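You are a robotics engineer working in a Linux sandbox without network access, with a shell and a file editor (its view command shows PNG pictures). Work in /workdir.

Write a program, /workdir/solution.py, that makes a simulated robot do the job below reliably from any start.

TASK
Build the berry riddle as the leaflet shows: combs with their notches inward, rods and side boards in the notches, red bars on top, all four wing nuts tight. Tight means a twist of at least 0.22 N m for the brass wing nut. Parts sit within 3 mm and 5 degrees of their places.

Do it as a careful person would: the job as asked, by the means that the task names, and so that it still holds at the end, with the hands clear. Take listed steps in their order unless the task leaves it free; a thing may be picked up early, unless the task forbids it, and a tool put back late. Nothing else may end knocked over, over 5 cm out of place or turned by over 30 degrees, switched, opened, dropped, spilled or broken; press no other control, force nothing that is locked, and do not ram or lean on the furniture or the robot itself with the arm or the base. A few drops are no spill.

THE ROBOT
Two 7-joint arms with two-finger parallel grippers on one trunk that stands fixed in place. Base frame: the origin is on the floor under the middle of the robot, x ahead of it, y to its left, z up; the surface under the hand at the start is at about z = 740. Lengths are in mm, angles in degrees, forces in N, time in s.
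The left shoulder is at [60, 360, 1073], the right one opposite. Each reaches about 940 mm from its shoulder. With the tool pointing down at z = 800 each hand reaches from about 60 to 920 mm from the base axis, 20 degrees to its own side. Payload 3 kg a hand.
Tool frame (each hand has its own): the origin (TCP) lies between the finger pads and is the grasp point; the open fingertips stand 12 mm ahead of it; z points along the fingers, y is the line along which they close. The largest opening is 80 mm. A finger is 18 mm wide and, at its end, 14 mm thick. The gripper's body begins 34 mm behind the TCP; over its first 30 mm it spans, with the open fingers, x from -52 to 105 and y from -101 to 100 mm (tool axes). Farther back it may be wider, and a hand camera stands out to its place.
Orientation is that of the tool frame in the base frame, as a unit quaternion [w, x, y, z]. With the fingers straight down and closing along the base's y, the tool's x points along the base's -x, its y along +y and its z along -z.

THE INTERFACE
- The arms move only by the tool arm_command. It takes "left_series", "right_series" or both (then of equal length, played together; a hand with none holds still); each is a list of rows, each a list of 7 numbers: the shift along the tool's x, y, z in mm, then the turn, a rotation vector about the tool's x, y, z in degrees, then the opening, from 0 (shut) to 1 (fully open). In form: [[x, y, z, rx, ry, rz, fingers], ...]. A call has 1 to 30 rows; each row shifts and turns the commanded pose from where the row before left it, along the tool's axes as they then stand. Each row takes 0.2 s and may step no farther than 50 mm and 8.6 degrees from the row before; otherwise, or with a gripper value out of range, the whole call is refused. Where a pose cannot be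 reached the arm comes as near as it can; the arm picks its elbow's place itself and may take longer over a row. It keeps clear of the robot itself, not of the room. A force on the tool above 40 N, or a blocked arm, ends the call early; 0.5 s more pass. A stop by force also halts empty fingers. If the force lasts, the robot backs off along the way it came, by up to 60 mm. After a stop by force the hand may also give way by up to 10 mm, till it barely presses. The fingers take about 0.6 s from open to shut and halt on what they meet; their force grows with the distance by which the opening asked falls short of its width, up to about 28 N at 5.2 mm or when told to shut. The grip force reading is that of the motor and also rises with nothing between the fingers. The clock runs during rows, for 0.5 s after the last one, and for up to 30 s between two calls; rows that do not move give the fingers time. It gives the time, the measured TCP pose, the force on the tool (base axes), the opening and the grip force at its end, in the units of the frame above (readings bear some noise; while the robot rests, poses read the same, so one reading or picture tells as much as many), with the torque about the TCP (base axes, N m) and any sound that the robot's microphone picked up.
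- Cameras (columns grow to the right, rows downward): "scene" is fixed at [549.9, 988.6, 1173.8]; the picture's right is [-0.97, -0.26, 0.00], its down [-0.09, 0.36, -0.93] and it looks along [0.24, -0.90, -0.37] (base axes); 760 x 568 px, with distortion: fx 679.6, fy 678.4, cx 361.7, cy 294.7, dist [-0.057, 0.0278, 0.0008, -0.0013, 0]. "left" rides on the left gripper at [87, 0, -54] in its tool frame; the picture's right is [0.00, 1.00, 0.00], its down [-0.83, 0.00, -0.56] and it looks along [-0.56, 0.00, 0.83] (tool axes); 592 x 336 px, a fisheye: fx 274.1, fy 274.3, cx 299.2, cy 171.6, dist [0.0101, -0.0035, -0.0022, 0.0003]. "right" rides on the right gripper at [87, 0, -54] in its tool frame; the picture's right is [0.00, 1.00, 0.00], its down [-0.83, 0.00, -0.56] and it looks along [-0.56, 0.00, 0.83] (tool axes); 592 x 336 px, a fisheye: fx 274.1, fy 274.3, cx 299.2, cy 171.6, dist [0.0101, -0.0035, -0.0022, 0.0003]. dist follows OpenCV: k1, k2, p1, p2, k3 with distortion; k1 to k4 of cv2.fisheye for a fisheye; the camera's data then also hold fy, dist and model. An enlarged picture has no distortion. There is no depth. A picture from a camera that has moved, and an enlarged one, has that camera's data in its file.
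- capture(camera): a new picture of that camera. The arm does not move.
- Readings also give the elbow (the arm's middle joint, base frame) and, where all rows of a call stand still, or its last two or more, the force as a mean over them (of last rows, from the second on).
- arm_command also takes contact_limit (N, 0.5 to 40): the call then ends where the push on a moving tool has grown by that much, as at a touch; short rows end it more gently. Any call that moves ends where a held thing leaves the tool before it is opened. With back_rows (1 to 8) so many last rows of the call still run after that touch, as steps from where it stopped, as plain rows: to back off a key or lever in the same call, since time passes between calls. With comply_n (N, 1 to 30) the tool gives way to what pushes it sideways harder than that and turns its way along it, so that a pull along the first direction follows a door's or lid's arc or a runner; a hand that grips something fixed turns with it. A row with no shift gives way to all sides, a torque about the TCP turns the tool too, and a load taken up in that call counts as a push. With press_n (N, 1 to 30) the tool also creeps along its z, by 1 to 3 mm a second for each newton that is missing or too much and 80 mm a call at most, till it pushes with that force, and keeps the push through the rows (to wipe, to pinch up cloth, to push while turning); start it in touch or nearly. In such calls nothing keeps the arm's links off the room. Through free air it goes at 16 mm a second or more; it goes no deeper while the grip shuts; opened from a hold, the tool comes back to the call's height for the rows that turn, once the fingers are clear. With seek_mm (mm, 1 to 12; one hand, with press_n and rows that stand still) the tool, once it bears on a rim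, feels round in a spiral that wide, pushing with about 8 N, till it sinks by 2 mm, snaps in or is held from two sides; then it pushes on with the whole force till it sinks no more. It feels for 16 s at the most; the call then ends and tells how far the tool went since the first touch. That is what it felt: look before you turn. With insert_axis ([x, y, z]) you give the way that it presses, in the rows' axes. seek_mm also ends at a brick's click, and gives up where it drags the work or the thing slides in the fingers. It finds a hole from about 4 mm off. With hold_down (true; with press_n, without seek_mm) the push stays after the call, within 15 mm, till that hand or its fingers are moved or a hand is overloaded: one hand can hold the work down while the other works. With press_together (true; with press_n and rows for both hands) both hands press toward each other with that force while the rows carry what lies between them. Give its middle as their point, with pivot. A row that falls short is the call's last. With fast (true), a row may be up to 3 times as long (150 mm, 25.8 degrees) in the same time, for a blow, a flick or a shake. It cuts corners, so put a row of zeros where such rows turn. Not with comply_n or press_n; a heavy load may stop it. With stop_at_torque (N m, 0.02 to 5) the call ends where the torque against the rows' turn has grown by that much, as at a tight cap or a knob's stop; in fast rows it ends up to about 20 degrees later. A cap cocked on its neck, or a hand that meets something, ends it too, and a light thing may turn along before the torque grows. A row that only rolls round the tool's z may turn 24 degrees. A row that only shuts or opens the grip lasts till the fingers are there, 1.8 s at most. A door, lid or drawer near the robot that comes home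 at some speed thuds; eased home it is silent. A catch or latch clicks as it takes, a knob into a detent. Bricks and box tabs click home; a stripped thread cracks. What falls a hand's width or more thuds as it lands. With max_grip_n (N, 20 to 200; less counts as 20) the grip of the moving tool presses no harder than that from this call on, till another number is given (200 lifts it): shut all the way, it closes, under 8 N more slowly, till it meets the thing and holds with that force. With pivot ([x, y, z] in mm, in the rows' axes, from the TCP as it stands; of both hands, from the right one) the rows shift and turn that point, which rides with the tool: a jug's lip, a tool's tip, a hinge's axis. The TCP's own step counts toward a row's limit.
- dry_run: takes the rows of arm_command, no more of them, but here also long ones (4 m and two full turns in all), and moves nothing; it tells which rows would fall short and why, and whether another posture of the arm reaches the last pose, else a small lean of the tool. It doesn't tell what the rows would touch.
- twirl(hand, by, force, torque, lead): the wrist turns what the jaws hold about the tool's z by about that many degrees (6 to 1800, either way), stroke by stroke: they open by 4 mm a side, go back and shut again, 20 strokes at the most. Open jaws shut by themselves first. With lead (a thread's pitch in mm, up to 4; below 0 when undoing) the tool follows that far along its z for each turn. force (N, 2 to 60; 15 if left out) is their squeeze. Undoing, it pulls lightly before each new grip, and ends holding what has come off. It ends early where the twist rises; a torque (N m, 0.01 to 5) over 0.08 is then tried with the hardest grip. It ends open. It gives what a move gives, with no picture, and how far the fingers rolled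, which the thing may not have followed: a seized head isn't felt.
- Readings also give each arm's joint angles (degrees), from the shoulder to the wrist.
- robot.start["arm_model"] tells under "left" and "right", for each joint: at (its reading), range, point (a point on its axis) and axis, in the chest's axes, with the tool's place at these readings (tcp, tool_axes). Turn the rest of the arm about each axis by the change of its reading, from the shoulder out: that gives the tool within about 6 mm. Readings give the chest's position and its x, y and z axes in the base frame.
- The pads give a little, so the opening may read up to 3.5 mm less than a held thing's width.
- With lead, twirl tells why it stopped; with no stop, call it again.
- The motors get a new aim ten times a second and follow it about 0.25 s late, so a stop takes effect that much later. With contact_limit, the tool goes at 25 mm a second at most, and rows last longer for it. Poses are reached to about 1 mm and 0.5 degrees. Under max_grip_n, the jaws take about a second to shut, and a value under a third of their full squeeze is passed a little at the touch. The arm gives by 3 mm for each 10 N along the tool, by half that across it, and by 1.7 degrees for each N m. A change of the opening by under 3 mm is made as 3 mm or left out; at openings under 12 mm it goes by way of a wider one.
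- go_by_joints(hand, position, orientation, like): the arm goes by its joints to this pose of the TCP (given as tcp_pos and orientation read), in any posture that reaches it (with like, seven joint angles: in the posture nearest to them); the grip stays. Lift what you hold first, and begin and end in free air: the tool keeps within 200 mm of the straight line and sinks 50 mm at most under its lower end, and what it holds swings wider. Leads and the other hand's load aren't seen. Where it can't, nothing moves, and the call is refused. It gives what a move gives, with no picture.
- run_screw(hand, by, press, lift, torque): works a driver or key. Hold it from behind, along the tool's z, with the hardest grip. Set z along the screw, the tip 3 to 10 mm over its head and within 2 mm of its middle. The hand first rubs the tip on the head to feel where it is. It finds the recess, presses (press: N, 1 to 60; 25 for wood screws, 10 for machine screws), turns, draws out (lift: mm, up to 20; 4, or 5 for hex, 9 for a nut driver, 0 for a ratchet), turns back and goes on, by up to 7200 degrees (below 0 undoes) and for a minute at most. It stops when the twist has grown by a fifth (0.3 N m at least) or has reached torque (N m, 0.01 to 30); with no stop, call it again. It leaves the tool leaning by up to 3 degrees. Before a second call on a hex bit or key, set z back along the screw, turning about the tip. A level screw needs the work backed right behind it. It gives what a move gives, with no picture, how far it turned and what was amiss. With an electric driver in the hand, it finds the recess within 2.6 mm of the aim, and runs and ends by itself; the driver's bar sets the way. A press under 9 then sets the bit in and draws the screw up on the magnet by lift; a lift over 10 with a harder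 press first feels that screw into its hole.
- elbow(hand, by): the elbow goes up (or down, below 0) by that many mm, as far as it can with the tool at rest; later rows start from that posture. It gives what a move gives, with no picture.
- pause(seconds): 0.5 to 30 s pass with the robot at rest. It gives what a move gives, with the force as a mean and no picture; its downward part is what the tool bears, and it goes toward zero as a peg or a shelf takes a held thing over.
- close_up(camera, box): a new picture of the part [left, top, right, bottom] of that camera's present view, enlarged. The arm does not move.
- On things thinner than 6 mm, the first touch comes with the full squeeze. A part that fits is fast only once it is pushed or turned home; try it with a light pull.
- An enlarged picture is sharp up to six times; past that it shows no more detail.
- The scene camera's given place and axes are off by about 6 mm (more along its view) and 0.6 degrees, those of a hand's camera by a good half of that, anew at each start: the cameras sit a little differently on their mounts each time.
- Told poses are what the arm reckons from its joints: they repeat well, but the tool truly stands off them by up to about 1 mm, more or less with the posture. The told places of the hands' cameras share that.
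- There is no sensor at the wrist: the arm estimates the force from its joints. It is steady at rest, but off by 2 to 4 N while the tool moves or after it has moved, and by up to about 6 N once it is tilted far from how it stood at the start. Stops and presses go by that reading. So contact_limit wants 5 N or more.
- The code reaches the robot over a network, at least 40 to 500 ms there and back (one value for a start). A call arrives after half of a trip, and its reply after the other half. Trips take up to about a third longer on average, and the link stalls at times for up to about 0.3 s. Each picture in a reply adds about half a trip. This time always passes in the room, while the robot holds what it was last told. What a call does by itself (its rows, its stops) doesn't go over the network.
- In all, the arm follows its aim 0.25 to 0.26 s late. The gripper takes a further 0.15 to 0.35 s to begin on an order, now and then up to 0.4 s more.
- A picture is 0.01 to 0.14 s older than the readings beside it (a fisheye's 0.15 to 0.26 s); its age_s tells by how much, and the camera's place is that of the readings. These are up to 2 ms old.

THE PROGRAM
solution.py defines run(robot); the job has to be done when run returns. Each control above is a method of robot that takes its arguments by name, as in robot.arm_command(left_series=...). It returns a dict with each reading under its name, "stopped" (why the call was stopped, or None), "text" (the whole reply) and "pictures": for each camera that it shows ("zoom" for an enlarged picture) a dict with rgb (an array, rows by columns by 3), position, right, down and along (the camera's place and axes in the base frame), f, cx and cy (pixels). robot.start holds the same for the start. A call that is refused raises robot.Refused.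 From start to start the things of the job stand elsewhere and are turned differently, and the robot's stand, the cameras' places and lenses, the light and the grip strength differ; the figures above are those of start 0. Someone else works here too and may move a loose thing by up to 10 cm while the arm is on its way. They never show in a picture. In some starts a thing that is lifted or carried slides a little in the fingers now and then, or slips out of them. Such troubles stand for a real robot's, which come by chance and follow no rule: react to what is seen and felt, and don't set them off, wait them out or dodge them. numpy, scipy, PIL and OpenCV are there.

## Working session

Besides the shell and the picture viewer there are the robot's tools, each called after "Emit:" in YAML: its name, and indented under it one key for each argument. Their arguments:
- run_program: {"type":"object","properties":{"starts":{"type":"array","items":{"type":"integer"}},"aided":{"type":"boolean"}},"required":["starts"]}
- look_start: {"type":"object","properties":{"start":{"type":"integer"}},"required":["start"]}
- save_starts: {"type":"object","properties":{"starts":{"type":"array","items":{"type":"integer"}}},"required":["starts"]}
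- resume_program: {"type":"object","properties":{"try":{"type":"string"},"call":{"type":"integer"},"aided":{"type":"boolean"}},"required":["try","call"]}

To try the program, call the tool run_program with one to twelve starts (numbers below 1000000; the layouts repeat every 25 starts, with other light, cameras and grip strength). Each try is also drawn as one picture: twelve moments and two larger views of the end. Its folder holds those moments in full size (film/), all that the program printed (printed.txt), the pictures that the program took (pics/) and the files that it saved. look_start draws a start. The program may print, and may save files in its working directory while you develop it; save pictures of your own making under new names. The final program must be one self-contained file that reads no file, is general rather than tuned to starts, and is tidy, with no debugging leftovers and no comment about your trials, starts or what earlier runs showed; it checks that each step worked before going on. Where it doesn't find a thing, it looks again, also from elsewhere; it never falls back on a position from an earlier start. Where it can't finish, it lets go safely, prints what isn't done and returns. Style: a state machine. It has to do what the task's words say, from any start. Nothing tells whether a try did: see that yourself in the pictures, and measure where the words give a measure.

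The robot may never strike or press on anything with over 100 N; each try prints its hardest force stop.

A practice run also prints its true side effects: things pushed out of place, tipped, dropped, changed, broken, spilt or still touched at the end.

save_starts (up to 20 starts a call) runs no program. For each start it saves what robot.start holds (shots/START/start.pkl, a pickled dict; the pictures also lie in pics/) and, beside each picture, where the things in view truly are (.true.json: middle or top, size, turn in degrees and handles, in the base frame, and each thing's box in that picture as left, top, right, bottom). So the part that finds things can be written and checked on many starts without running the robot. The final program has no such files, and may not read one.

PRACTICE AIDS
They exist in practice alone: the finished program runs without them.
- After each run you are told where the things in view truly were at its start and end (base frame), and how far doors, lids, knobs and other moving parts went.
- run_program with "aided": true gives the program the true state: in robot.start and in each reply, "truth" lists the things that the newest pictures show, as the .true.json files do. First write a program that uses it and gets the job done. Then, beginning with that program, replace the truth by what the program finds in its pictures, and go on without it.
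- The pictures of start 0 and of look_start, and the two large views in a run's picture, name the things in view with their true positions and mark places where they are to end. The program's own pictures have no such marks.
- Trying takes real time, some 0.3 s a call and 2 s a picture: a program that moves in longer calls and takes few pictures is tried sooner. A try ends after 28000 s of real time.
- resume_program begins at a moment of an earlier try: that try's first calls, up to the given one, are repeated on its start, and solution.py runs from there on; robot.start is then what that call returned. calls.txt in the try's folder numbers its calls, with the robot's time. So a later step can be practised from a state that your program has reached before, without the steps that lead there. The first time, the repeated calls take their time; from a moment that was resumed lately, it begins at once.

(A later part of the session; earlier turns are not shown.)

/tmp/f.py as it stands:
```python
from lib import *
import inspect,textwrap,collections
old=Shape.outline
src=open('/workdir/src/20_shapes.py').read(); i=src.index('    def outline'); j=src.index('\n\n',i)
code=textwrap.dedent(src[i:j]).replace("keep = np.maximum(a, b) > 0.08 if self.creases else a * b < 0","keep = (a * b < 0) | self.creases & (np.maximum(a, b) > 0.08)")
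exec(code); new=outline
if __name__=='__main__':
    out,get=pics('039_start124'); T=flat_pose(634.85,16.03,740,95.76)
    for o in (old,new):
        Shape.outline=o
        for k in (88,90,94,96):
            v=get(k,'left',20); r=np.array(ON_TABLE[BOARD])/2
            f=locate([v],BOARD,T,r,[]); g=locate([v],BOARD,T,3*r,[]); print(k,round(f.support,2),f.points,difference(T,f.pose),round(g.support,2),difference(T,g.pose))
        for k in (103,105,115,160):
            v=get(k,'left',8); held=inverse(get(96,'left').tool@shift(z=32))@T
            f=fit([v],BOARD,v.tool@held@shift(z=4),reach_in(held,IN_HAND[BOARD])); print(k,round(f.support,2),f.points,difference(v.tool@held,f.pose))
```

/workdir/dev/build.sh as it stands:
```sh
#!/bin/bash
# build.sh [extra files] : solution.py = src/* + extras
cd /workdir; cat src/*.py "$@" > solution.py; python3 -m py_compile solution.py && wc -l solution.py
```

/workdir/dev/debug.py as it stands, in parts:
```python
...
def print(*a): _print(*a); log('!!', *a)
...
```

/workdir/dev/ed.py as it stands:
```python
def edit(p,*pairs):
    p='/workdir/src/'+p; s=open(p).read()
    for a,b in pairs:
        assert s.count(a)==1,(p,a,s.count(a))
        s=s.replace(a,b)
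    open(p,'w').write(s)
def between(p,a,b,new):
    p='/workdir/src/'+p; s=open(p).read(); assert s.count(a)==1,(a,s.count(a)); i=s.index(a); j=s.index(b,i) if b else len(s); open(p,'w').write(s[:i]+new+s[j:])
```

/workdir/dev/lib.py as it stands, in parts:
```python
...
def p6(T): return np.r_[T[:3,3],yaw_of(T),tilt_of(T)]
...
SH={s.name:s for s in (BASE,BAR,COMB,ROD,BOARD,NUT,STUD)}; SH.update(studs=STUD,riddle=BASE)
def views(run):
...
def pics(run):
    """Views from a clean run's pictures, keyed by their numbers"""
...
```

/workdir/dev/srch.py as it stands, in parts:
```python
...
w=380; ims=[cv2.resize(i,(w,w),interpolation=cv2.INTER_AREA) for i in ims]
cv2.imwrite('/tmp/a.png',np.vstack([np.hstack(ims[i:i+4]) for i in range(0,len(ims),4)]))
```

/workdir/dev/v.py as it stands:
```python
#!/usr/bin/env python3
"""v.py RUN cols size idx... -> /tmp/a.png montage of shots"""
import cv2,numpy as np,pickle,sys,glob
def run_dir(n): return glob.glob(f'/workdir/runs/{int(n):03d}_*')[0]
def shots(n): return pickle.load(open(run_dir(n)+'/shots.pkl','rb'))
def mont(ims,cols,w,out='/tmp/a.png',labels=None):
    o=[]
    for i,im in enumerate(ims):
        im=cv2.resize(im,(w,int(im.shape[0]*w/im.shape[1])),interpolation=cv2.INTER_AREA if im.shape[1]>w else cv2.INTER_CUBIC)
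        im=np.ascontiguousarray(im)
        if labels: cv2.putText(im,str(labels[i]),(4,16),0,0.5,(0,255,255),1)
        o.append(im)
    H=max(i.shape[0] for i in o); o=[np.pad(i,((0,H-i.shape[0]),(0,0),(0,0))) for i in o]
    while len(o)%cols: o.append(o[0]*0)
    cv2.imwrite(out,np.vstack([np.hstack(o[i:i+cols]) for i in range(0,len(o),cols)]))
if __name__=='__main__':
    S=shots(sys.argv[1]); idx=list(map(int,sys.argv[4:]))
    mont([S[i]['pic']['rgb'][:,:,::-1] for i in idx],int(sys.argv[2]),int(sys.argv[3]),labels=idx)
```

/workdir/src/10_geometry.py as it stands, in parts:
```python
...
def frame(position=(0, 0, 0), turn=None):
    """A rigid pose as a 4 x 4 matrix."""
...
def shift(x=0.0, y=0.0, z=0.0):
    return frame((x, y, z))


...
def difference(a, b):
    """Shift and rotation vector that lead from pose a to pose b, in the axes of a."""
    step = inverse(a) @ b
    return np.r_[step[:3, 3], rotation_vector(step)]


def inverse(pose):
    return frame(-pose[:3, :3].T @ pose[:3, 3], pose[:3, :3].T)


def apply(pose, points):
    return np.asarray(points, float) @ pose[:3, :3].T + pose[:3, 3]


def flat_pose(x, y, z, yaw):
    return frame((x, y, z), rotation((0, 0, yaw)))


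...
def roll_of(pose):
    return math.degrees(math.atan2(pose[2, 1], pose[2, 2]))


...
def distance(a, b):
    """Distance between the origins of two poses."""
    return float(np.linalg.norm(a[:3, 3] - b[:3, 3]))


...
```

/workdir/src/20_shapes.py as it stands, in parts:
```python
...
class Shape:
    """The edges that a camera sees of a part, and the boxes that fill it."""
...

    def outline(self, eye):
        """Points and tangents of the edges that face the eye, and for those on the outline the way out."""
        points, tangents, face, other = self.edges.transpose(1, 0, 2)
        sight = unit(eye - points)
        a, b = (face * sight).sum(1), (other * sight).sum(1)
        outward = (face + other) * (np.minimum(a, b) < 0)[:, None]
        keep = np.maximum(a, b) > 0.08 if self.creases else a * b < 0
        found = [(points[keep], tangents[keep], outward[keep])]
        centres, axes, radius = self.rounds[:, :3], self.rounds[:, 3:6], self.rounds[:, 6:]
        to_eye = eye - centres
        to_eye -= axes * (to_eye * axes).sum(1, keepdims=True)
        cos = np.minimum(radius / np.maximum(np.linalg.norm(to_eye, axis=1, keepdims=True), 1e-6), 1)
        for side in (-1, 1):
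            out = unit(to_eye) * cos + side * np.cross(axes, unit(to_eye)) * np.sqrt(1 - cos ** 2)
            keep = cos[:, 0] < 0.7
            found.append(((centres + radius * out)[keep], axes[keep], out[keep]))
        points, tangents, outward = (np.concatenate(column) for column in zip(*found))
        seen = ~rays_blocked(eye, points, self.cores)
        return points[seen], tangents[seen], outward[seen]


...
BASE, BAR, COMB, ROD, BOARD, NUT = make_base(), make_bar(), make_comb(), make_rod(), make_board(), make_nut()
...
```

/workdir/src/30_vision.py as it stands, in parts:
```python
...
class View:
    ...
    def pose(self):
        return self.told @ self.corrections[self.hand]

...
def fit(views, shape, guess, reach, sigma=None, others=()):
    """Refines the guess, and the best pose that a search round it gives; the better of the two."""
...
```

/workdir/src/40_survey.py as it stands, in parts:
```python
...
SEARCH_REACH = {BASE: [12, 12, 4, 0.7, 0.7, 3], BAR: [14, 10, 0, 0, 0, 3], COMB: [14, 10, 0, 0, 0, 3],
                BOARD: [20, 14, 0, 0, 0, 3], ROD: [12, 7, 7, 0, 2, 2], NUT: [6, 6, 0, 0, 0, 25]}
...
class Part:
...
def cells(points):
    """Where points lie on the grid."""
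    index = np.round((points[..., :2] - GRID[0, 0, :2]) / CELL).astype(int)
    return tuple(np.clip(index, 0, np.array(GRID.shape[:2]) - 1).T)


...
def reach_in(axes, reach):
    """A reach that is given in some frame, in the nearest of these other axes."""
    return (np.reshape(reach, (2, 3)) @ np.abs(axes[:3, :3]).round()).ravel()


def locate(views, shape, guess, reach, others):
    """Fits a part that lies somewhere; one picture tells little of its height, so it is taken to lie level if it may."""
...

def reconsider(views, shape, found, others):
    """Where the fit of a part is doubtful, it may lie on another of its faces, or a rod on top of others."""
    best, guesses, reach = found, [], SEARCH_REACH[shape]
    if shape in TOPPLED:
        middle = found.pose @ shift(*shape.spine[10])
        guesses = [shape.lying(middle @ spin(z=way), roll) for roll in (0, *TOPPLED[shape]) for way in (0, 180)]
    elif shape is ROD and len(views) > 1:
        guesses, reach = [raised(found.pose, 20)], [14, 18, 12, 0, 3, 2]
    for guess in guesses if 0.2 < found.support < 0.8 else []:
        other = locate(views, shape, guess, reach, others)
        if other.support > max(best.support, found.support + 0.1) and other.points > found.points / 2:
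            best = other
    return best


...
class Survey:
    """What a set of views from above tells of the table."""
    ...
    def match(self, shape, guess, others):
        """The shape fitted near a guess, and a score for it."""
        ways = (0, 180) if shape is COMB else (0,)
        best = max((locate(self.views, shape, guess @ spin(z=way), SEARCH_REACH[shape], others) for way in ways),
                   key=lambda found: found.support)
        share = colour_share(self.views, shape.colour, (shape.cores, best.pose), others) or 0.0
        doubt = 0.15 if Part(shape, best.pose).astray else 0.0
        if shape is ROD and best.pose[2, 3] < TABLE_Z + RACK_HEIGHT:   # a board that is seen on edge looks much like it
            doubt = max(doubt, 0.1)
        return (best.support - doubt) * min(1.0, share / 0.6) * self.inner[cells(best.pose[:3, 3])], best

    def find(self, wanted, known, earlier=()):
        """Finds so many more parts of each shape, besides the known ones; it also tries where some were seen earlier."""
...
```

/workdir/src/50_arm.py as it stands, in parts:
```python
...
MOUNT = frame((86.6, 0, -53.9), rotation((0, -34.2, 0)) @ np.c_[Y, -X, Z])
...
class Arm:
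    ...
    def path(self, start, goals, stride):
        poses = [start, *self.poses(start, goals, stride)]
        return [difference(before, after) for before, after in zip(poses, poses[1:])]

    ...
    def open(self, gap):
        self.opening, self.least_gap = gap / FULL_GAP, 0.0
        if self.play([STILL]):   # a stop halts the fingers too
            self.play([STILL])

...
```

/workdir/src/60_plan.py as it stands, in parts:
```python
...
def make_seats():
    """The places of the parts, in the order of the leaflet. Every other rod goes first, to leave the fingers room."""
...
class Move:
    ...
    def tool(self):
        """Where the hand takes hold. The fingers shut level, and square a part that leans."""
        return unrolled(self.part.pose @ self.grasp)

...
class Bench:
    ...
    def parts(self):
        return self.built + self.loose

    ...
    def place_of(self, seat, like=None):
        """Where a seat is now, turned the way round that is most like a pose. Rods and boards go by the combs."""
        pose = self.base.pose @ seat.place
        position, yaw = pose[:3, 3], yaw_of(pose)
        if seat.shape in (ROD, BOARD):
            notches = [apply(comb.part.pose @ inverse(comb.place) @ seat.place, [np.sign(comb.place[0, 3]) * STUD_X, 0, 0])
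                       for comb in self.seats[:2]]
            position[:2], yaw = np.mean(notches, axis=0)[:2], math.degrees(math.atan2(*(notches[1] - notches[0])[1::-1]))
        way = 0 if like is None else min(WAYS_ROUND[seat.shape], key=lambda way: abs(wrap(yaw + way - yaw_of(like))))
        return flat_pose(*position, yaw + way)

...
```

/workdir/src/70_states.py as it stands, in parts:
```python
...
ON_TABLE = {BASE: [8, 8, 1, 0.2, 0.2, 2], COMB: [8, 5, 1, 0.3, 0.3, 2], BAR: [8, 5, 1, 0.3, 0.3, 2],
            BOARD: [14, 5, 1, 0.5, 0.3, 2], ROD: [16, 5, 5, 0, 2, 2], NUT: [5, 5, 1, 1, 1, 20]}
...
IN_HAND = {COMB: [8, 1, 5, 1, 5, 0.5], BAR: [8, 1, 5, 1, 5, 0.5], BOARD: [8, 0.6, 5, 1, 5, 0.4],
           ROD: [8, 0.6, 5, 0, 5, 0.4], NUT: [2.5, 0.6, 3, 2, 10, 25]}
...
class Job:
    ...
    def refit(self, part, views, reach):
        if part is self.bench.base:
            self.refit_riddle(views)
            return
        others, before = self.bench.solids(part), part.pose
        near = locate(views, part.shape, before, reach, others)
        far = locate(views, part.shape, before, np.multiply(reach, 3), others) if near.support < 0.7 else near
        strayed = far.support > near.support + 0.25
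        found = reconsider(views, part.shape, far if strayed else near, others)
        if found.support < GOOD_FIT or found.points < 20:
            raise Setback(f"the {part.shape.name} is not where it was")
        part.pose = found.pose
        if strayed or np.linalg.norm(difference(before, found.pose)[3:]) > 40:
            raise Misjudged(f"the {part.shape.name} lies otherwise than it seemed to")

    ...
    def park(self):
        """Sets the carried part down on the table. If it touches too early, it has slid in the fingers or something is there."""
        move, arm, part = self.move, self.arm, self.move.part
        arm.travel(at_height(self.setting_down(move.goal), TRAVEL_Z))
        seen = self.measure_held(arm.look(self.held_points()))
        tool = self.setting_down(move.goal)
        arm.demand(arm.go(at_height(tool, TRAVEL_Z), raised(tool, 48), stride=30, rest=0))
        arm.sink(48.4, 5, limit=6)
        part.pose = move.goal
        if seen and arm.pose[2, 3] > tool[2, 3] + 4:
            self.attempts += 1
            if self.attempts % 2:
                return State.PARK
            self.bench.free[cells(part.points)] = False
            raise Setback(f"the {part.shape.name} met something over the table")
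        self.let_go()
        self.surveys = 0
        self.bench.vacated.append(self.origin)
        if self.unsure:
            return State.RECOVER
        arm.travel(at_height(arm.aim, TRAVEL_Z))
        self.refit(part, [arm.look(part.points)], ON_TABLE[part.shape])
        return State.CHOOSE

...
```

```bash
cd /workdir && cat > /tmp/h.py <<'EOF'
import sys; sys.path.insert(0,'/tmp')
from f import *
R=[]
for run in sys.argv[1:]:
    V=views(run)
    for n,v in V.items():
        if v.state=='PICK' and v.held is not None and v.part=='board':
            g=v.tool@v.held; o=[]
            for f in (old,new):
                Shape.outline=f; r=fit([v],BOARD,g,reach_in(v.held,IN_HAND[BOARD])); o.append(np.r_[r.support,difference(g,r.pose)[[0,1,2,4]]])
            eye=apply(inverse(g),v.pose[:3,3]); R.append(np.r_[eye[:2],o[0],o[1]])
            if abs(o[0][3]-o[1][3])>.5: print(run,n,R[-1])
R=np.array(R); print(len(R)); print('median abs',np.median(abs(R[:,2:7]),0),np.median(abs(R[:,7:]),0)); print('p90',np.percentile(abs(R[:,2:7]),90,axis=0),np.percentile(abs(R[:,7:]),90,axis=0))
EOF
time ./py /tmp/h.py $(ls runs | grep -E '^03[48]_')
```

```text
034_start79 27 [-123.79   -0.08    0.97   -0.13   -0.28    1.05    0.47    0.93    0.19   -0.29    0.34    0.45]
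034_start79 111 [129.95   1.35   0.89   0.3    0.37   1.06  -0.3    0.88  -0.68   0.33   0.03  -0.41]
034_start79 119 [-124.12   -0.08    1.     -0.1    -0.28    1.51   -0.14    0.94    0.13   -0.29   -0.01    0.68]
034_start80 106 [127.36   1.9    0.93  -0.23   0.55   0.59   0.35   0.91   0.37   0.6    1.27   0.51]
034_start82 17 [-125.71   -4.31    0.97   -0.72    0.19    0.79    0.52    0.9    -0.28    0.25   -0.08    0.48]
034_start82 112 [-124.73   -4.31    0.96    0.08   -0.2     1.71    0.25    0.96    0.34   -0.35    0.45    0.48]
034_start83 22 [-126.03    0.85    0.98   -0.43    0.09    1.34   -0.11    0.9     0.31    0.05    0.22    0.12]
034_start83 27 [-125.64    0.85    0.97   -0.06    0.15    1.18   -0.09    0.96    0.18    0.14    0.3     0.04]
034_start83 116 [-125.57    0.85    1.     -0.54   -0.33    1.18   -0.01    0.94    0.05   -0.36   -0.04    0.45]
034_start83 124 [-125.63    0.85    1.     -0.26   -0.36    1.39   -0.22    0.94    0.38   -0.37    0.24    0.03]
034_start84 17 [-124.96    0.18    0.97   -0.42   -0.25    0.98    0.46    0.93    0.21   -0.27    0.23    0.26]
034_start84 114 [-124.54    0.18    0.99   -0.14   -0.25    1.66   -0.07    0.94   -0.04   -0.22   -0.05    0.82]
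034_start85 17 [-123.45   -0.68    0.97    0.19   -0.      1.34    0.52    0.95    0.25    0.03    0.35    0.85]
034_start85 106 [131.36   0.24   1.     0.98  -0.09   2.69   0.31   0.96   1.1   -0.09   1.94  -0.01]
034_start85 114 [-123.38   -0.68    0.97   -0.6     0.28    0.61    0.71    0.93   -0.47    0.29   -0.04    0.83]
034_start87 30 [-122.96   -1.74    0.98   -0.01   -0.41    0.8     0.48    0.96   -0.01   -0.39   -0.12    0.77]
034_start87 35 [-122.72   -1.74    1.     -0.04    0.1     0.56    0.59    0.97    0.15    0.13   -0.03    0.62]
034_start88 32 [-127.5    -4.33    0.94    0.35   -0.59    1.67   -0.46    0.9    -0.26   -0.54    0.09    0.54]
034_start88 153 [129.55   0.66   0.99   0.09   0.14   1.48   0.29   0.94   0.2    0.15   0.75  -0.01]
034_start89 17 [-126.01   -1.09    0.97    0.46    0.12    1.21    0.78    0.91    1.64    0.12    0.22    0.28]
034_start89 106 [124.49  -4.36   0.9    0.1    0.05   0.78   0.04   0.96  -0.02   0.12  -0.53  -0.76]
034_start89 114 [-126.34   -1.09    1.     -0.98    0.17    1.72    0.04    0.91   -0.29    0.19    0.26    0.44]
034_start90 22 [-128.17   -0.47    0.97   -1.01   -0.08    1.55    0.61    0.91    0.31   -0.11    0.62   -0.05]
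034_start90 127 [-128.52   -0.47    0.97   -1.63   -0.2     1.08    0.72    0.91   -0.38   -0.21    0.13    0.14]
038_start100 22 [-108.15    0.63    0.98   -0.31    0.56    0.12   -0.36    0.96   -0.15    0.52   -1.09    0.21]
038_start112 30 [-122.71    2.92    1.      0.36    0.45    1.31    0.36    0.99    0.32    0.41    0.49    0.64]
038_start112 119 [-122.63    2.92    0.97    0.19    0.51    1.01    0.53    0.96    0.15    0.47    0.15    0.84]
038_start113 32 [-128.36    3.07    0.97   -0.21    0.3     0.88    0.64    0.95    0.49    0.3    -0.15    0.53]
038_start113 116 [-127.7     3.07    0.93   -0.25   -0.05    0.65    0.81    0.9     0.53   -0.1    -0.29    0.7 ]
038_start115 22 [-124.41    1.12    0.97   -0.2    -0.2     0.94    0.35    0.93    0.25   -0.23    0.42    0.22]
038_start115 27 [-124.9     1.12    0.97   -0.52    0.25    0.73    0.39    0.93    0.04    0.22    0.1     0.2 ]
038_start115 111 [-123.91    1.12    0.97    0.17   -0.22    0.49    0.41    0.94    0.62   -0.24   -0.18    0.41]
038_start115 119 [-124.06    1.12    0.98    0.18   -0.11    0.85   -0.08    0.94    0.26   -0.11   -1.05    0.92]
038_start116 22 [-124.2    -4.55    0.96   -0.51   -0.02    0.57    0.44    0.99   -0.45    0.01   -1.01    1.01]
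038_start116 27 [-124.15   -4.55    0.96   -0.36    0.11    1.      0.18    0.96   -0.31    0.15   -0.36    0.75]
038_start116 122 [-124.18   -4.55    0.96   -0.19   -0.5     2.19    0.05    0.97   -0.13   -0.44    0.28    0.63]
038_start116 130 [-123.65   -4.55    0.97   -0.35   -0.1     0.86    0.46    0.96   -0.31   -0.03   -0.05    0.75]
038_start117 114 [-122.38   -0.15    0.97    0.14    0.15   -0.17    0.93    0.95    0.4     0.18   -0.86    0.93]
038_start119 17 [-126.8     0.31    0.98   -0.41    0.44    1.58    0.      0.93    0.58    0.43   -0.12    0.26]
038_start119 28 [129.92  -3.81   0.96  -1.95   0.09   0.46   1.22   0.92  -0.27   0.05  -0.82  -0.28]
038_start119 112 [-126.99    0.31    0.95   -0.31    0.08    1.2     0.77    0.92    1.02    0.16    0.33    0.1 ]
038_start121 22 [-123.92   -0.65    0.98   -0.3     0.04    0.78    0.51    0.94   -0.01    0.04    0.04    0.55]
038_start121 119 [-124.22   -0.65    0.99   -0.61   -0.02    1.59   -0.11    0.95   -0.6    -0.02    0.28    0.84]
038_start122 17 [-128.61   -0.97    0.92   -0.42    0.35    1.22    0.03    0.9     0.26    0.35    0.1     0.46]
038_start122 171 [-128.4    -0.97    0.97   -1.19    0.15    0.63    0.62    0.93   -0.5     0.18   -0.09    0.52]
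96
median abs [0.97 0.35 0.21 0.78 0.36] [0.95 0.31 0.23 0.35 0.45]
p90 [0.99 0.95 0.49 1.53 0.75] [0.98 0.67 0.46 1.03 0.82]
real	0m10.027s
user	0m18.571s
sys	0m0.298s
```

```bash
cd /workdir && python3 - <<'EOF'
import sys; sys.path.insert(0,'dev')
from ed import edit
edit('20_shapes.py',("keep = np.maximum(a, b) > 0.08 if self.creases else a * b < 0","keep = (a * b < 0) | self.creases & (np.maximum(a, b) > 0.08)"))
edit('40_survey.py',("""        return (best.support - doubt) * min(1.0, share / 0.6) * self.inner[cells(best.pose[:3, 3])], best
""","""        middle = cells(best.pose[:3, 3])
        if shape is not NUT and not self.inner[middle]:   # the table's edge may pass for one of its own
            doubt += 0.15
        return (best.support - doubt) * min(1.0, share / 0.6) * self.table[middle], best
"""))
EOF
cat > /tmp/e.py <<'EOF'
from lib import *
out,get=pics('039_start127')
for ks in ((1241,1243,1248,1250),(1262,1264,1267,1269),(1329,1331,1334,1336),(1396,1398,1401,1403)):
    vs=[get(k,h) for k,h in zip(ks,('right','right','left','left'))]
    S=Survey(vs); known=[Part(BASE,flat_pose(677,-1,740,90))]+[Part(s.shape,flat_pose(677,-1,740,90)@s.place) for s in make_seats() if s.shape is not NUT]
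    for p in S.find({NUT:1},known): print(p6(p.pose),S.match(NUT,p.pose,[k.solid for k in known])[0])
EOF
./py /tmp/e.py
cat > /tmp/i.py <<'EOF'
from lib import *
m=Survey.match
def m2(self,shape,guess,others):
    s,b=m(self,shape,guess,others)
    if s>0.25 and not self.inner[cells(b.pose[:3,3])]: print('   margin',shape.name,round(s,2),p6(b.pose))
    return s,b
Survey.match=m2
for run in sys.argv[1:]:
    V=views(run); sv=[v for v in V.values() if v.state=='SURVEY']
    for i in (0,len(sv)-4):
        vs=sv[i:i+4]; S=Survey(vs); known=[Part(SH[s],p) for s,p in vs[0].parts[:1]]
        f=S.find({BOARD:3,ROD:8,NUT:5,COMB:3,BAR:3},known)
        print(run,i,dict(collections.Counter(p.shape.name for p in f)),flush=True)
EOF
(time ./py /tmp/i.py $(ls runs | grep -E '^038_' | head -6)) > /tmp/i1.txt 2>&1 &
cd /workdir; ./py /tmp/i.py $(ls runs | grep -E '^038_' | tail -6) > /tmp/i2.txt 2>&1; wait; cat /tmp/i1.txt /tmp/i2.txt
```

```text
left 0.28 [853.95 -14.51 739.96  98.73   0.  ]
right 0.12 [853.44 -15.32 739.95  98.53   0.  ]
[ 573.09 -270.9   740.01  155.86    0.  ] 0.7180851063829787
[ 573.74 -270.55  740.    156.07    0.  ] 0.6352941176470588
[ 572.82 -271.55  740.01  157.34    0.  ] 0.8392857142857143
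[ 573.06 -271.6   740.01  155.12    0.  ] 0.7377049180327869
   margin rod 0.4 [ 716.39 -642.8   758.     -0.24    0.  ]
   margin rod 0.43 [649.65 644.98 758.     0.15   0.  ]
   margin rod 0.43 [ 678.2  -642.72  758.    179.75    0.  ]
038_start100 0 {'bar': 2, 'comb': 2, 'rod': 8, 'board': 1, 'nut': 4}
   margin rod 0.28 [694.12 649.39 752.14   0.16   0.01]
   margin rod 0.44 [658.19 645.36 758.     0.2    0.  ]
   margin rod 0.42 [ 639.59 -642.8   758.    179.77    0.  ]
038_start100 4 {'bar': 2, 'comb': 2, 'rod': 7, 'board': 2, 'nut': 4}
   margin rod 0.29 [698.05 647.53 752.55  -0.05   0.17]
038_start112 0 {'bar': 2, 'comb': 2, 'rod': 7, 'board': 2, 'nut': 4}
   margin rod 0.29 [696.43 647.55 753.11  -0.03   0.12]
038_start112 8 {'bar': 2, 'comb': 2, 'rod': 7, 'board': 2, 'nut': 4}
   margin rod 0.38 [692.42 644.63 758.    -0.07   0.  ]
   margin rod 0.42 [655.16 644.75 758.   179.92   0.  ]
   margin nut 0.27 [803.17 650.71 740.   -22.88   0.  ]
038_start113 0 {'bar': 2, 'comb': 2, 'rod': 7, 'board': 2, 'nut': 4}
   margin rod 0.29 [657.67 648.14 752.95 179.09   1.14]
   margin nut 0.26 [803.81 650.62 740.   -24.02   0.  ]
038_start113 4 {'bar': 2, 'comb': 2, 'rod': 7, 'board': 2, 'nut': 4}
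   margin rod 0.36 [689.64 643.67 758.     0.05   0.  ]
   margin rod 0.28 [645.56 646.99 753.45   1.     1.3 ]
   margin rod 0.32 [618.06 647.28 752.76 179.15   1.17]
   margin nut 0.25 [ 866.47 -651.38  740.     18.89    0.  ]
038_start114 0 {'bar': 2, 'comb': 2, 'rod': 7, 'board': 2, 'nut': 4}
   margin rod 0.38 [657.86 643.35 758.     0.04   0.  ]
   margin rod 0.39 [617.21 643.29 758.     0.05   0.  ]
   margin nut 0.32 [799.43 649.89 740.   -21.56   0.  ]
038_start114 4 {'bar': 2, 'comb': 2, 'rod': 7, 'board': 2, 'nut': 4}
   margin rod 0.26 [691.13 649.36 752.72   0.05   0.05]
   margin rod 0.41 [657.01 645.77 758.     0.03   0.  ]
   margin rod 0.39 [ 677.14 -643.54  758.      0.05    0.  ]
   margin rod 0.27 [619.92 650.14 751.4  179.26   1.01]
   margin nut 0.28 [800.93 652.13 740.   -23.1    0.  ]
038_start115 0 {'bar': 2, 'comb': 2, 'rod': 8, 'board': 2, 'nut': 4}
   margin rod 0.37 [ 672.69 -643.43  758.      0.06    0.  ]
   margin rod 0.41 [618.57 645.64 758.    -0.01   0.  ]
   margin rod 0.36 [659.74 645.72 758.     0.01   0.  ]
038_start115 4 {'bar': 2, 'comb': 2, 'rod': 8, 'board': 2, 'nut': 4}
   margin rod 0.29 [695.81 648.31 752.9    0.06   0.01]
   margin rod 0.44 [ 659.27  644.75  758.   -179.96    0.  ]
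038_start116 0 {'bar': 2, 'comb': 2, 'rod': 7, 'board': 2, 'nut': 4}
   margin rod 0.31 [694.38 647.79 753.49   0.08   0.03]
038_start116 8 {'bar': 2, 'comb': 1, 'rod': 7, 'board': 2, 'nut': 4}

real	5m17.241s
user	5m18.639s
sys	0m1.076s
   margin rod 0.46 [692.95 645.33 758.     0.04   0.  ]
038_start117 0 {'bar': 2, 'comb': 2, 'rod': 7, 'board': 2, 'nut': 4}
   margin rod 0.3 [689.74 649.38 752.27   0.23   0.28]
038_start117 4 {'bar': 2, 'comb': 2, 'rod': 7, 'board': 2, 'nut': 4}
   margin rod 0.31 [688.04 649.32 752.52   0.16   0.18]
   margin rod 0.49 [653.21 645.25 758.     0.03   0.  ]
   margin rod 0.26 [ 662.12 -648.95  753.14    0.01    0.02]
038_start118 0 {'bar': 2, 'comb': 2, 'rod': 7, 'board': 2, 'nut': 4}
   margin rod 0.29 [687.73 648.73 753.26   0.05   0.04]
   margin rod 0.3 [655.18 649.1  752.71 179.14   1.21]
   margin rod 0.4 [ 669.47 -645.32  758.      0.02    0.  ]
   margin nut 0.27 [ 861.52 -650.94  740.     20.8     0.  ]
038_start118 4 {'bar': 2, 'comb': 2, 'rod': 7, 'board': 2, 'nut': 4}
   margin nut 0.26 [791.1  646.86 740.    -3.7    0.  ]
038_start119 0 {'bar': 2, 'comb': 2, 'rod': 7, 'board': 2, 'nut': 4}
   margin rod 0.38 [685.03 644.73 758.    -0.01   0.  ]
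038_start119 8 {'bar': 2, 'comb': 2, 'rod': 7, 'board': 2, 'nut': 4}
   margin rod 0.29 [ 681.76 -647.85  752.69   -0.16    0.03]
   margin rod 0.3 [657.09 648.11 752.93 179.17   1.19]
   margin rod 0.48 [ 641.47 -643.91  758.    179.8     0.  ]
   margin nut 0.27 [800.43 648.08 740.    -9.94   0.  ]
038_start120 0 {'bar': 2, 'comb': 2, 'rod': 8, 'board': 1, 'nut': 4}
   margin rod 0.44 [655.25 644.62 758.    -0.01   0.  ]
   margin nut 0.26 [800.66 646.55 740.    -8.41   0.  ]
038_start120 4 {'bar': 2, 'comb': 2, 'rod': 7, 'board': 2, 'nut': 4}
   margin rod 0.28 [622.13 647.87 753.33   0.92   1.2 ]
   margin nut 0.33 [794.49 650.04 740.   -15.39   0.  ]
038_start121 0 {'bar': 2, 'comb': 2, 'rod': 7, 'board': 2, 'nut': 4}
   margin rod 0.25 [696.39 647.86 753.18   0.04   0.02]
   margin rod 0.27 [659.51 648.44 752.29 179.18   1.24]
   margin nut 0.3 [805.01 650.99 740.   -26.23   0.  ]
038_start121 4 {'bar': 2, 'comb': 2, 'rod': 8, 'board': 2, 'nut': 4}
   margin rod 0.27 [687.71 649.36 751.66   0.24   0.16]
   margin rod 0.42 [653.27 645.02 758.     0.16   0.  ]
   margin nut 0.36 [1085.61 -114.77  740.     77.69    0.  ]
038_start122 0 {'bar': 2, 'comb': 2, 'rod': 7, 'board': 2, 'nut': 4}
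   margin rod 0.26 [687.87 649.38 752.19   0.17   0.01]
   margin rod 0.42 [653.14 645.23 758.     0.17   0.  ]
038_start122 36 {'bar': 2, 'board': 2, 'rod': 5, 'nut': 4}
```

```bash
cd /workdir && python3 - <<'EOF'
import sys; sys.path.insert(0,'dev')
from ed import edit
edit('40_survey.py',("""        middle = cells(best.pose[:3, 3])
        if shape is not NUT and not self.inner[middle]:   # the table's edge may pass for one of its own
            doubt += 0.15
        return (best.support - doubt) * min(1.0, share / 0.6) * self.table[middle], best
""","""        area = self.inner if shape is ROD else self.table   # the table's own edge may pass for a rod's
        return (best.support - doubt) * min(1.0, share / 0.6) * area[cells(best.pose[:3, 3])], best
"""))
edit('70_states.py',("""        if seen and arm.pose[2, 3] > tool[2, 3] + 4:
            self.attempts += 1
            if self.attempts % 2:
""","""        if seen and arm.pose[2, 3] > tool[2, 3] + (7 if self.attempts else 4):   # no thing lies flatter than 8 mm
            self.attempts += 1
            if self.attempts == 1:
"""))
EOF
cat > /tmp/e.py <<'EOF'
from lib import *
out,get=pics('039_start124')
ks=[]
for k,(f,j) in list(out.items())[55:]:
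    u,_,vt=np.linalg.svd(np.c_[j['right'],j['down'],j['along']]); t=frame(j['position'],u@vt)@inverse(MOUNT)
    if t[2,3]>1020: ks.append(k); print(k,t[:2,3].round(),end=' | ')
ims=[]
for k in ks[:24]:
    f,j=out[k]; im=cv2.imread(f+'.png'); cv2.putText(im,str(k),(5,40),0,1.2,(0,255,255),3); ims.append(cv2.resize(im,(300,300))[40:260])
ims+=[ims[0]*0]*(24-len(ims))
cv2.imwrite('/tmp/a.png',np.vstack([np.hstack(ims[i:i+4]) for i in range(0,24,4)]))
EOF
./py /tmp/e.py
```

```text
left 0.27 [841.67 -16.87 739.63  91.37   0.  ]
right 0.18 [841.06 -16.2  739.96  91.36   0.  ]
248 [ 645. -110.] | 250 [ 736. -380.] | 254 [735. 110.] | 256 [645. 381.] | 268 [695. 160.] | 270 [605. 431.] | 273 [ 605. -159.] | 275 [ 695. -430.] | 499 [735. 110.] | 501 [645. 380.] | 504 [ 646. -109.] | 506 [ 736. -380.] | 518 [696. 160.] | 520 [605. 430.] | 523 [ 605. -159.] | 525 [ 695. -429.] | 544 [765.  70.] | 546 [675. 340.] | 549 [674. -69.] | 551 [ 766. -339.] | 1056 [ 645. -110.] | 1058 [ 735. -380.] | 1061 [735. 109.] | 1063 [645. 380.] | 
```

View /tmp/a.png

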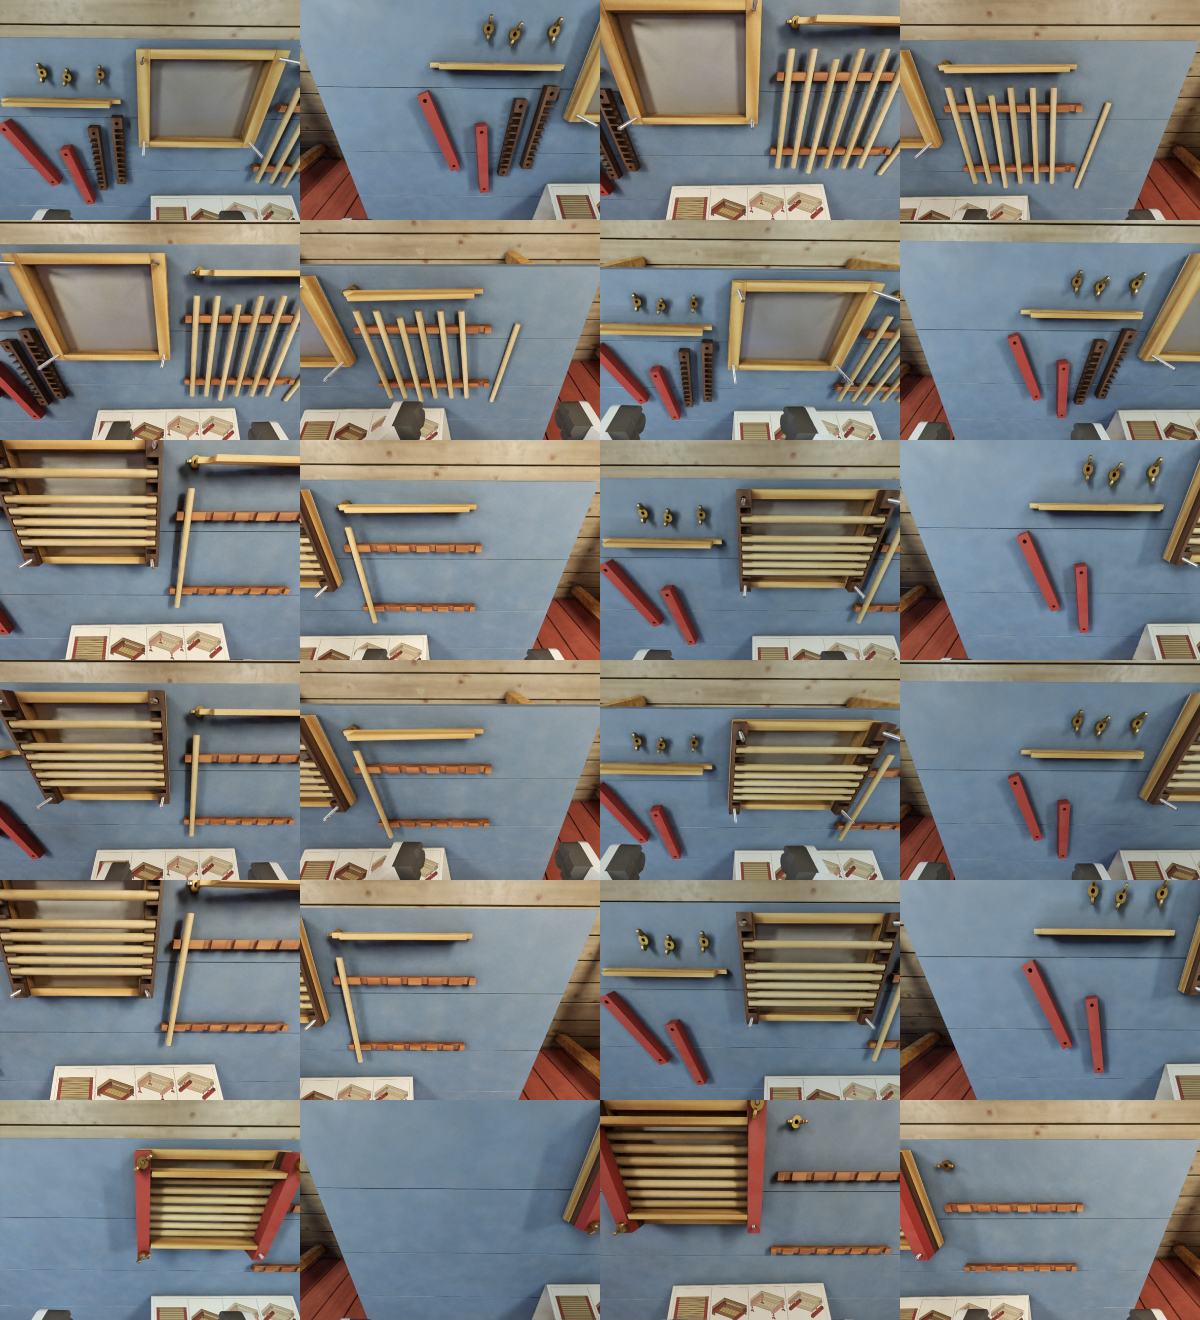

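```bash
cd /workdir && cat > /tmp/e.py <<'EOF'
import sys; sys.path.insert(0,'/tmp')
from lib import *
out,get=pics('039_start124')
ims=[]
for k in (195,203,215,217,223,225,232,254):
    f,j=out[k]; im=cv2.imread(f+'.png'); cv2.putText(im,str(k),(5,40),0,1.2,(0,255,255),3); ims.append(cv2.resize(im,(400,400)))
cv2.imwrite('/tmp/a.png',np.vstack([np.hstack(ims[i:i+4]) for i in range(0,8,4)]))
for ks,hs in (((203,205,208,211),('left','left','right','right')),((248,250,254,256),('right','right','left','left'))):
    S=Survey([get(k,h) for k,h in zip(ks,hs)]); base=S.find({BASE:1},[]); parts=S.find({BOARD:2,ROD:7,NUT:4,COMB:2,BAR:2},base)
    for p in parts:
        if p.shape in (BOARD,NUT): print(p.shape.name,p6(p.pose),round(roll_of(p.pose)))
EOF
./py /tmp/e.py
```

```text
left 0.27 [841.67 -16.87 739.63  91.37   0.  ]
right 0.18 [841.06 -16.2  739.96  91.36   0.  ]
board [635.7   16.21 740.    96.1    0.  ] 0
board [ 679.81 -291.4   740.01   89.76    0.  ] 0
nut [609.92 188.16 740.    90.9    0.  ] 0
nut [ 628.07 -202.89  740.     -7.5     0.  ] 0
nut [ 625.66 -314.04  740.     -4.13    0.  ] 0
nut [ 633.11 -268.32  740.    157.06    0.  ] 0
board [ 679.61 -291.18  740.     89.78    0.  ] 0
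board [612.64 305.44 740.    90.44   0.  ] 0
nut [ 628.03 -202.85  740.    172.5     0.  ] 0
nut [ 625.43 -313.78  740.    175.81    0.  ] 0
nut [ 632.86 -268.14  740.    156.92    0.  ] 0
```

View /tmp/a.png

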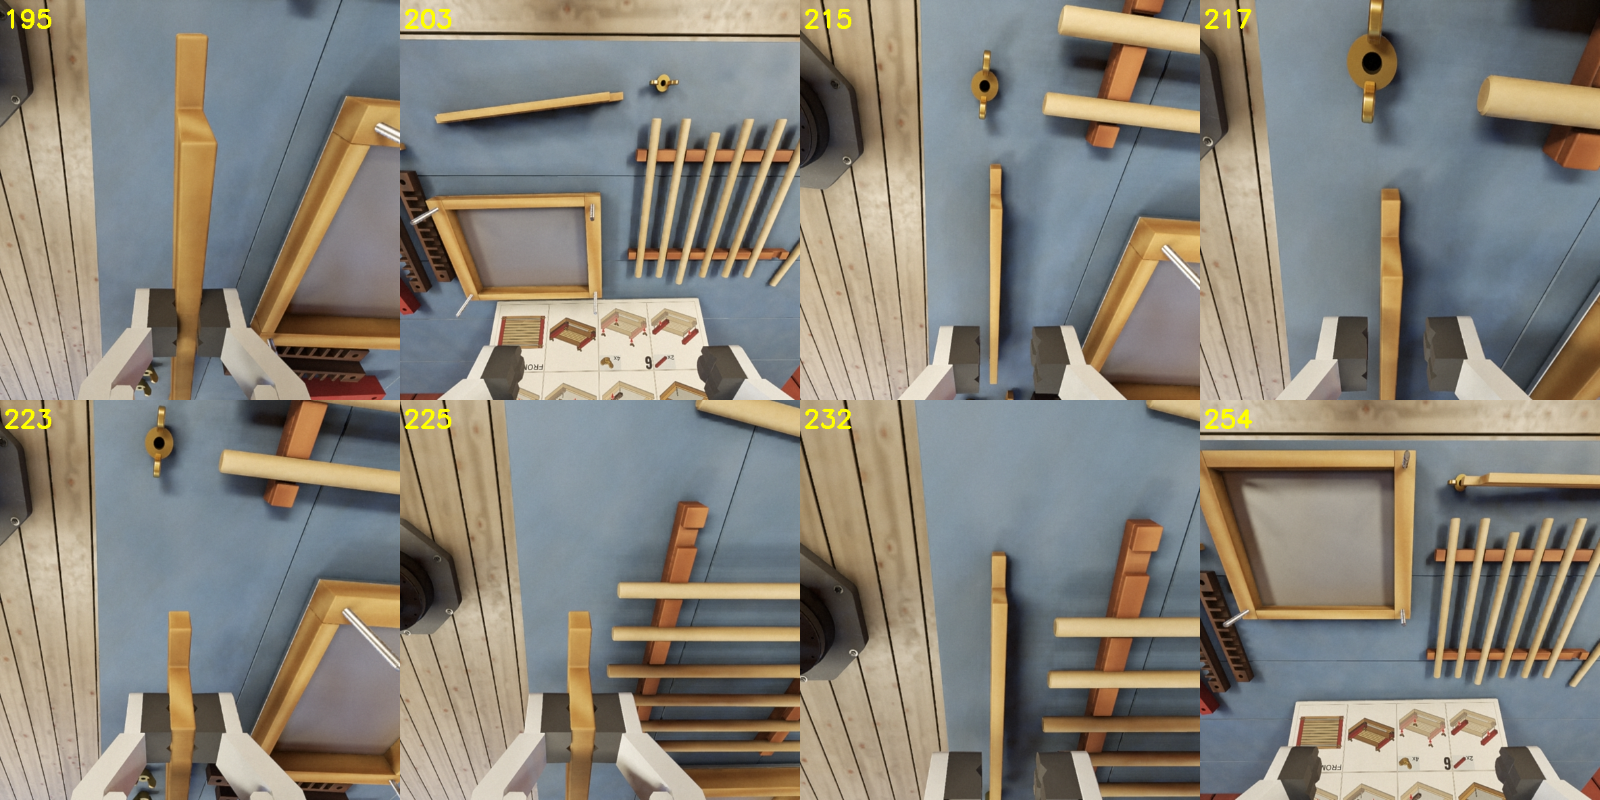

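```bash
cd /workdir && cat > /tmp/e.py <<'EOF'
from lib import *
import textwrap
new=Shape.outline
src=open('/workdir/src/20_shapes.py').read(); i=src.index('    def outline'); j=src.index('\n\n',i)
exec(textwrap.dedent(src[i:j]).replace("keep = (a * b < 0) | self.creases & (np.maximum(a, b) > 0.08)","keep = np.maximum(a, b) > 0.08 if self.creases else a * b < 0")); old=outline
m=Survey.match
def m2(self,shape,guess,others):
    s,b=m(self,shape,guess,others)
    if shape is BOARD and abs(b.pose[0,3]-632)<20 and s>.4: print('   ',p6(guess)[:3],'->',round(s,2),round(b.support,2),b.points,p6(b.pose))
    return s,b
Survey.match=m2
for o in (old,new):
    Shape.outline=o
    out,get=pics('039_start124')
    S=Survey([get(k,h) for k,h in zip((203,205,208,211),('left','left','right','right'))]); base=S.find({BASE:1},[])
    parts=S.find({BOARD:2,ROD:7,COMB:2,BAR:2},base,[Part(BOARD,flat_pose(634.34,16.36,745.4,95.7))])
    print([p6(p.pose) for p in parts if p.shape is BOARD])
    T=flat_pose(635.7,16.2,740,96.1)@shift(58)
    for k,r in ((215,1),(217,.5)):
        v=get(k,'left',20)
        for f in (1,3):
            g=locate([v],BOARD,T,np.array(ON_TABLE[BOARD])*r*f,[]); print(k,f,round(g.support,2),g.points,p6(g.pose))
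EOF
./py /tmp/e.py
```

```text
left 0.29 [841.63 -16.81 739.73  91.4    0.  ]
right 0.17 [841.09 -16.26 740.01  91.29   0.  ]
    [626.51  87.21 740.  ] -> 0.62 0.62 416 [629.67  75.42 740.    96.06   0.  ]
[array([ 679.84, -291.52,  740.  ,   89.7 ,    0.  ]), array([629.67,  75.42, 740.  ,  96.06,   0.  ])]
215 1 0.67 194 [629.5   74.13 740.    96.27   0.  ]
215 3 0.93 254 [635.52  19.26 740.    96.23   0.  ]
217 1 0.6 148 [629.07  74.42 740.    96.23   0.  ]
217 3 0.6 148 [629.06  74.42 740.    96.23   0.  ]
left 0.27 [841.67 -16.87 739.63  91.37   0.  ]
right 0.18 [841.06 -16.2  739.96  91.36   0.  ]
    [634.34  16.36 745.4 ] -> 0.53 0.68 423 [634.71  15.69 745.4   96.05   0.  ]
    [634.46   5.89 740.  ] -> 0.84 0.84 511 [635.7   16.21 740.    96.1    0.  ]
    [626.51  87.21 740.  ] -> 0.54 0.54 355 [628.51  82.77 740.    96.06   0.  ]
[array([635.7 ,  16.21, 740.  ,  96.1 ,   0.  ]), array([ 679.81, -291.4 ,  740.01,   89.76,    0.  ])]
215 1 0.67 158 [629.67  74.   740.    96.18   0.  ]
215 3 0.76 185 [632.76  45.39 740.    96.17   0.  ]
217 1 0.56 144 [629.96  71.36 740.    96.19   0.  ]
217 3 0.56 150 [628.81  82.02 740.    96.18   0.  ]
```

```bash
cd /workdir && python3 - <<'EOF'
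import sys; sys.path.insert(0,'dev')
from ed import edit
edit('40_survey.py',('''def reconsider(views, shape, found, others):
    """Where the fit of a part is doubtful, it may lie on another of its faces, or a rod on top of others."""
    best, guesses, reach = found, [], SEARCH_REACH[shape]
''','''def slide_along(views, shape, found, others):
    """A long part fits fairly well a good way off along its length, so a middling fit is tried against other places there."""
    best = found
    for step in (28, -28, 56, -56, 84, -84) if shape is not NUT and 0.4 < found.support < 0.9 else []:
        other = locate(views, shape, found.pose @ shift(step), [16, 3, 1, 0, 0.5, 1], others)
        if other.support > max(best.support, found.support + 0.08) and other.points > 0.95 * found.points:
            best = other
    return best


def reconsider(views, shape, found, others):
    """Where the fit of a part is doubtful, it may lie on another of its faces, or a rod on top of others."""
    found = slide_along(views, shape, found, others)
    best, guesses, reach = found, [], SEARCH_REACH[shape]
'''))
edit('70_states.py',("""        if strayed or np.linalg.norm(difference(before, found.pose)[3:]) > 40:
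""","""        if strayed or distance(before, found.pose) > 25 or np.linalg.norm(difference(before, found.pose)[3:]) > 40:
"""))
EOF
cat > /tmp/j.py <<'EOF'
from lib import *
import time
rng=np.random.default_rng(1); res=collections.defaultdict(list)
def refit(views,shape,before,reach,others):
    near = locate(views, shape, before, reach, others)
    far = locate(views, shape, before, np.multiply(reach, 3), others) if near.support < 0.7 else near
    f=far if far.support > near.support + 0.25 else near
    return f,slide_along(views,shape,f,others)
for run in sys.argv[1:]:
    V=views(run); prev=None
    for n,v in V.items():
        if v.state!='PICK' or v.held is not None or not v.fits or v.part=='nut': continue
        shape,pose=v.fits[-1]; close=v.tool[2,3]<850
        others=[(SH[s].boxes,p) for s,p in v.parts if not (SH[s] is shape and distance(p,pose)<9)]
        reach=np.array(ON_TABLE[shape])/(2 if close else 1)
        for off in (0,) if close else (0,rng.uniform(20,100)*rng.choice([-1,1])):
            a,b=refit([v],shape,pose@shift(off),reach,others); ea,eb=(abs(difference(pose,f.pose)[0]) for f in (a,b))
            res[shape.name,'close' if close else 'high',bool(off)].append((ea>5 and a.support>.5,eb>5 and b.support>.5))
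            if eb>5 and b.support>.5: print(run,n,shape.name,round(off),'s',round(a.support,2),round(b.support,2),'err',round(ea),round(eb))
        for k in('lab','rgb','colours'): v.__dict__.pop(k,None)
for k,r in sorted(res.items()): print(k,len(r),np.sum(r,0))
EOF
(time ./py /tmp/j.py $(ls runs | grep -E '^038_' | head -4)) > /tmp/i1.txt 2>&1 &
cd /workdir; ./py /tmp/j.py $(ls runs | grep -E '^038_' | tail -4) > /tmp/i2.txt 2>&1; wait; cat /tmp/i1.txt /tmp/i2.txt
```

```text
038_start100 25 board 32 s 0.96 0.96 err 32 32
038_start112 15 rod -98 s 0.72 0.89 err 98 14
038_start112 28 board -97 s 0.79 0.89 err 97 7
038_start112 117 board 88 s 0.81 0.92 err 43 10
038_start113 98 rod 42 s 0.88 0.88 err 10 10
('bar', 'close', False) 8 [0 0]
('bar', 'high', False) 8 [0 0]
('bar', 'high', True) 8 [8 0]
('board', 'close', False) 16 [0 0]
('board', 'high', False) 16 [0 0]
('board', 'high', True) 16 [16  3]
('comb', 'close', False) 8 [0 0]
('comb', 'high', False) 8 [0 0]
('comb', 'high', True) 8 [4 0]
('rod', 'close', False) 29 [0 0]
('rod', 'high', False) 29 [0 0]
('rod', 'high', True) 29 [27  2]

real	1m37.746s
user	1m37.314s
sys	0m0.168s
038_start119 135 bar -98 s 0.7 0.81 err 98 17
038_start122 120 rod 75 s 0.85 0.85 err 71 71
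038_start122 127 rod -52 s 0.76 0.87 err 48 5
('bar', 'close', False) 8 [0 0]
('bar', 'high', False) 8 [0 0]
('bar', 'high', True) 8 [8 1]
('board', 'close', False) 17 [0 0]
('board', 'high', False) 17 [0 0]
('board', 'high', True) 17 [17  0]
('comb', 'close', False) 10 [0 0]
('comb', 'high', False) 10 [0 0]
('comb', 'high', True) 10 [5 0]
('rod', 'close', False) 30 [0 0]
('rod', 'high', False) 35 [0 0]
('rod', 'high', True) 35 [31  2]
```

```bash
cd /workdir && dev/build.sh dev/debug.py
```

```text
2528 solution.py
```

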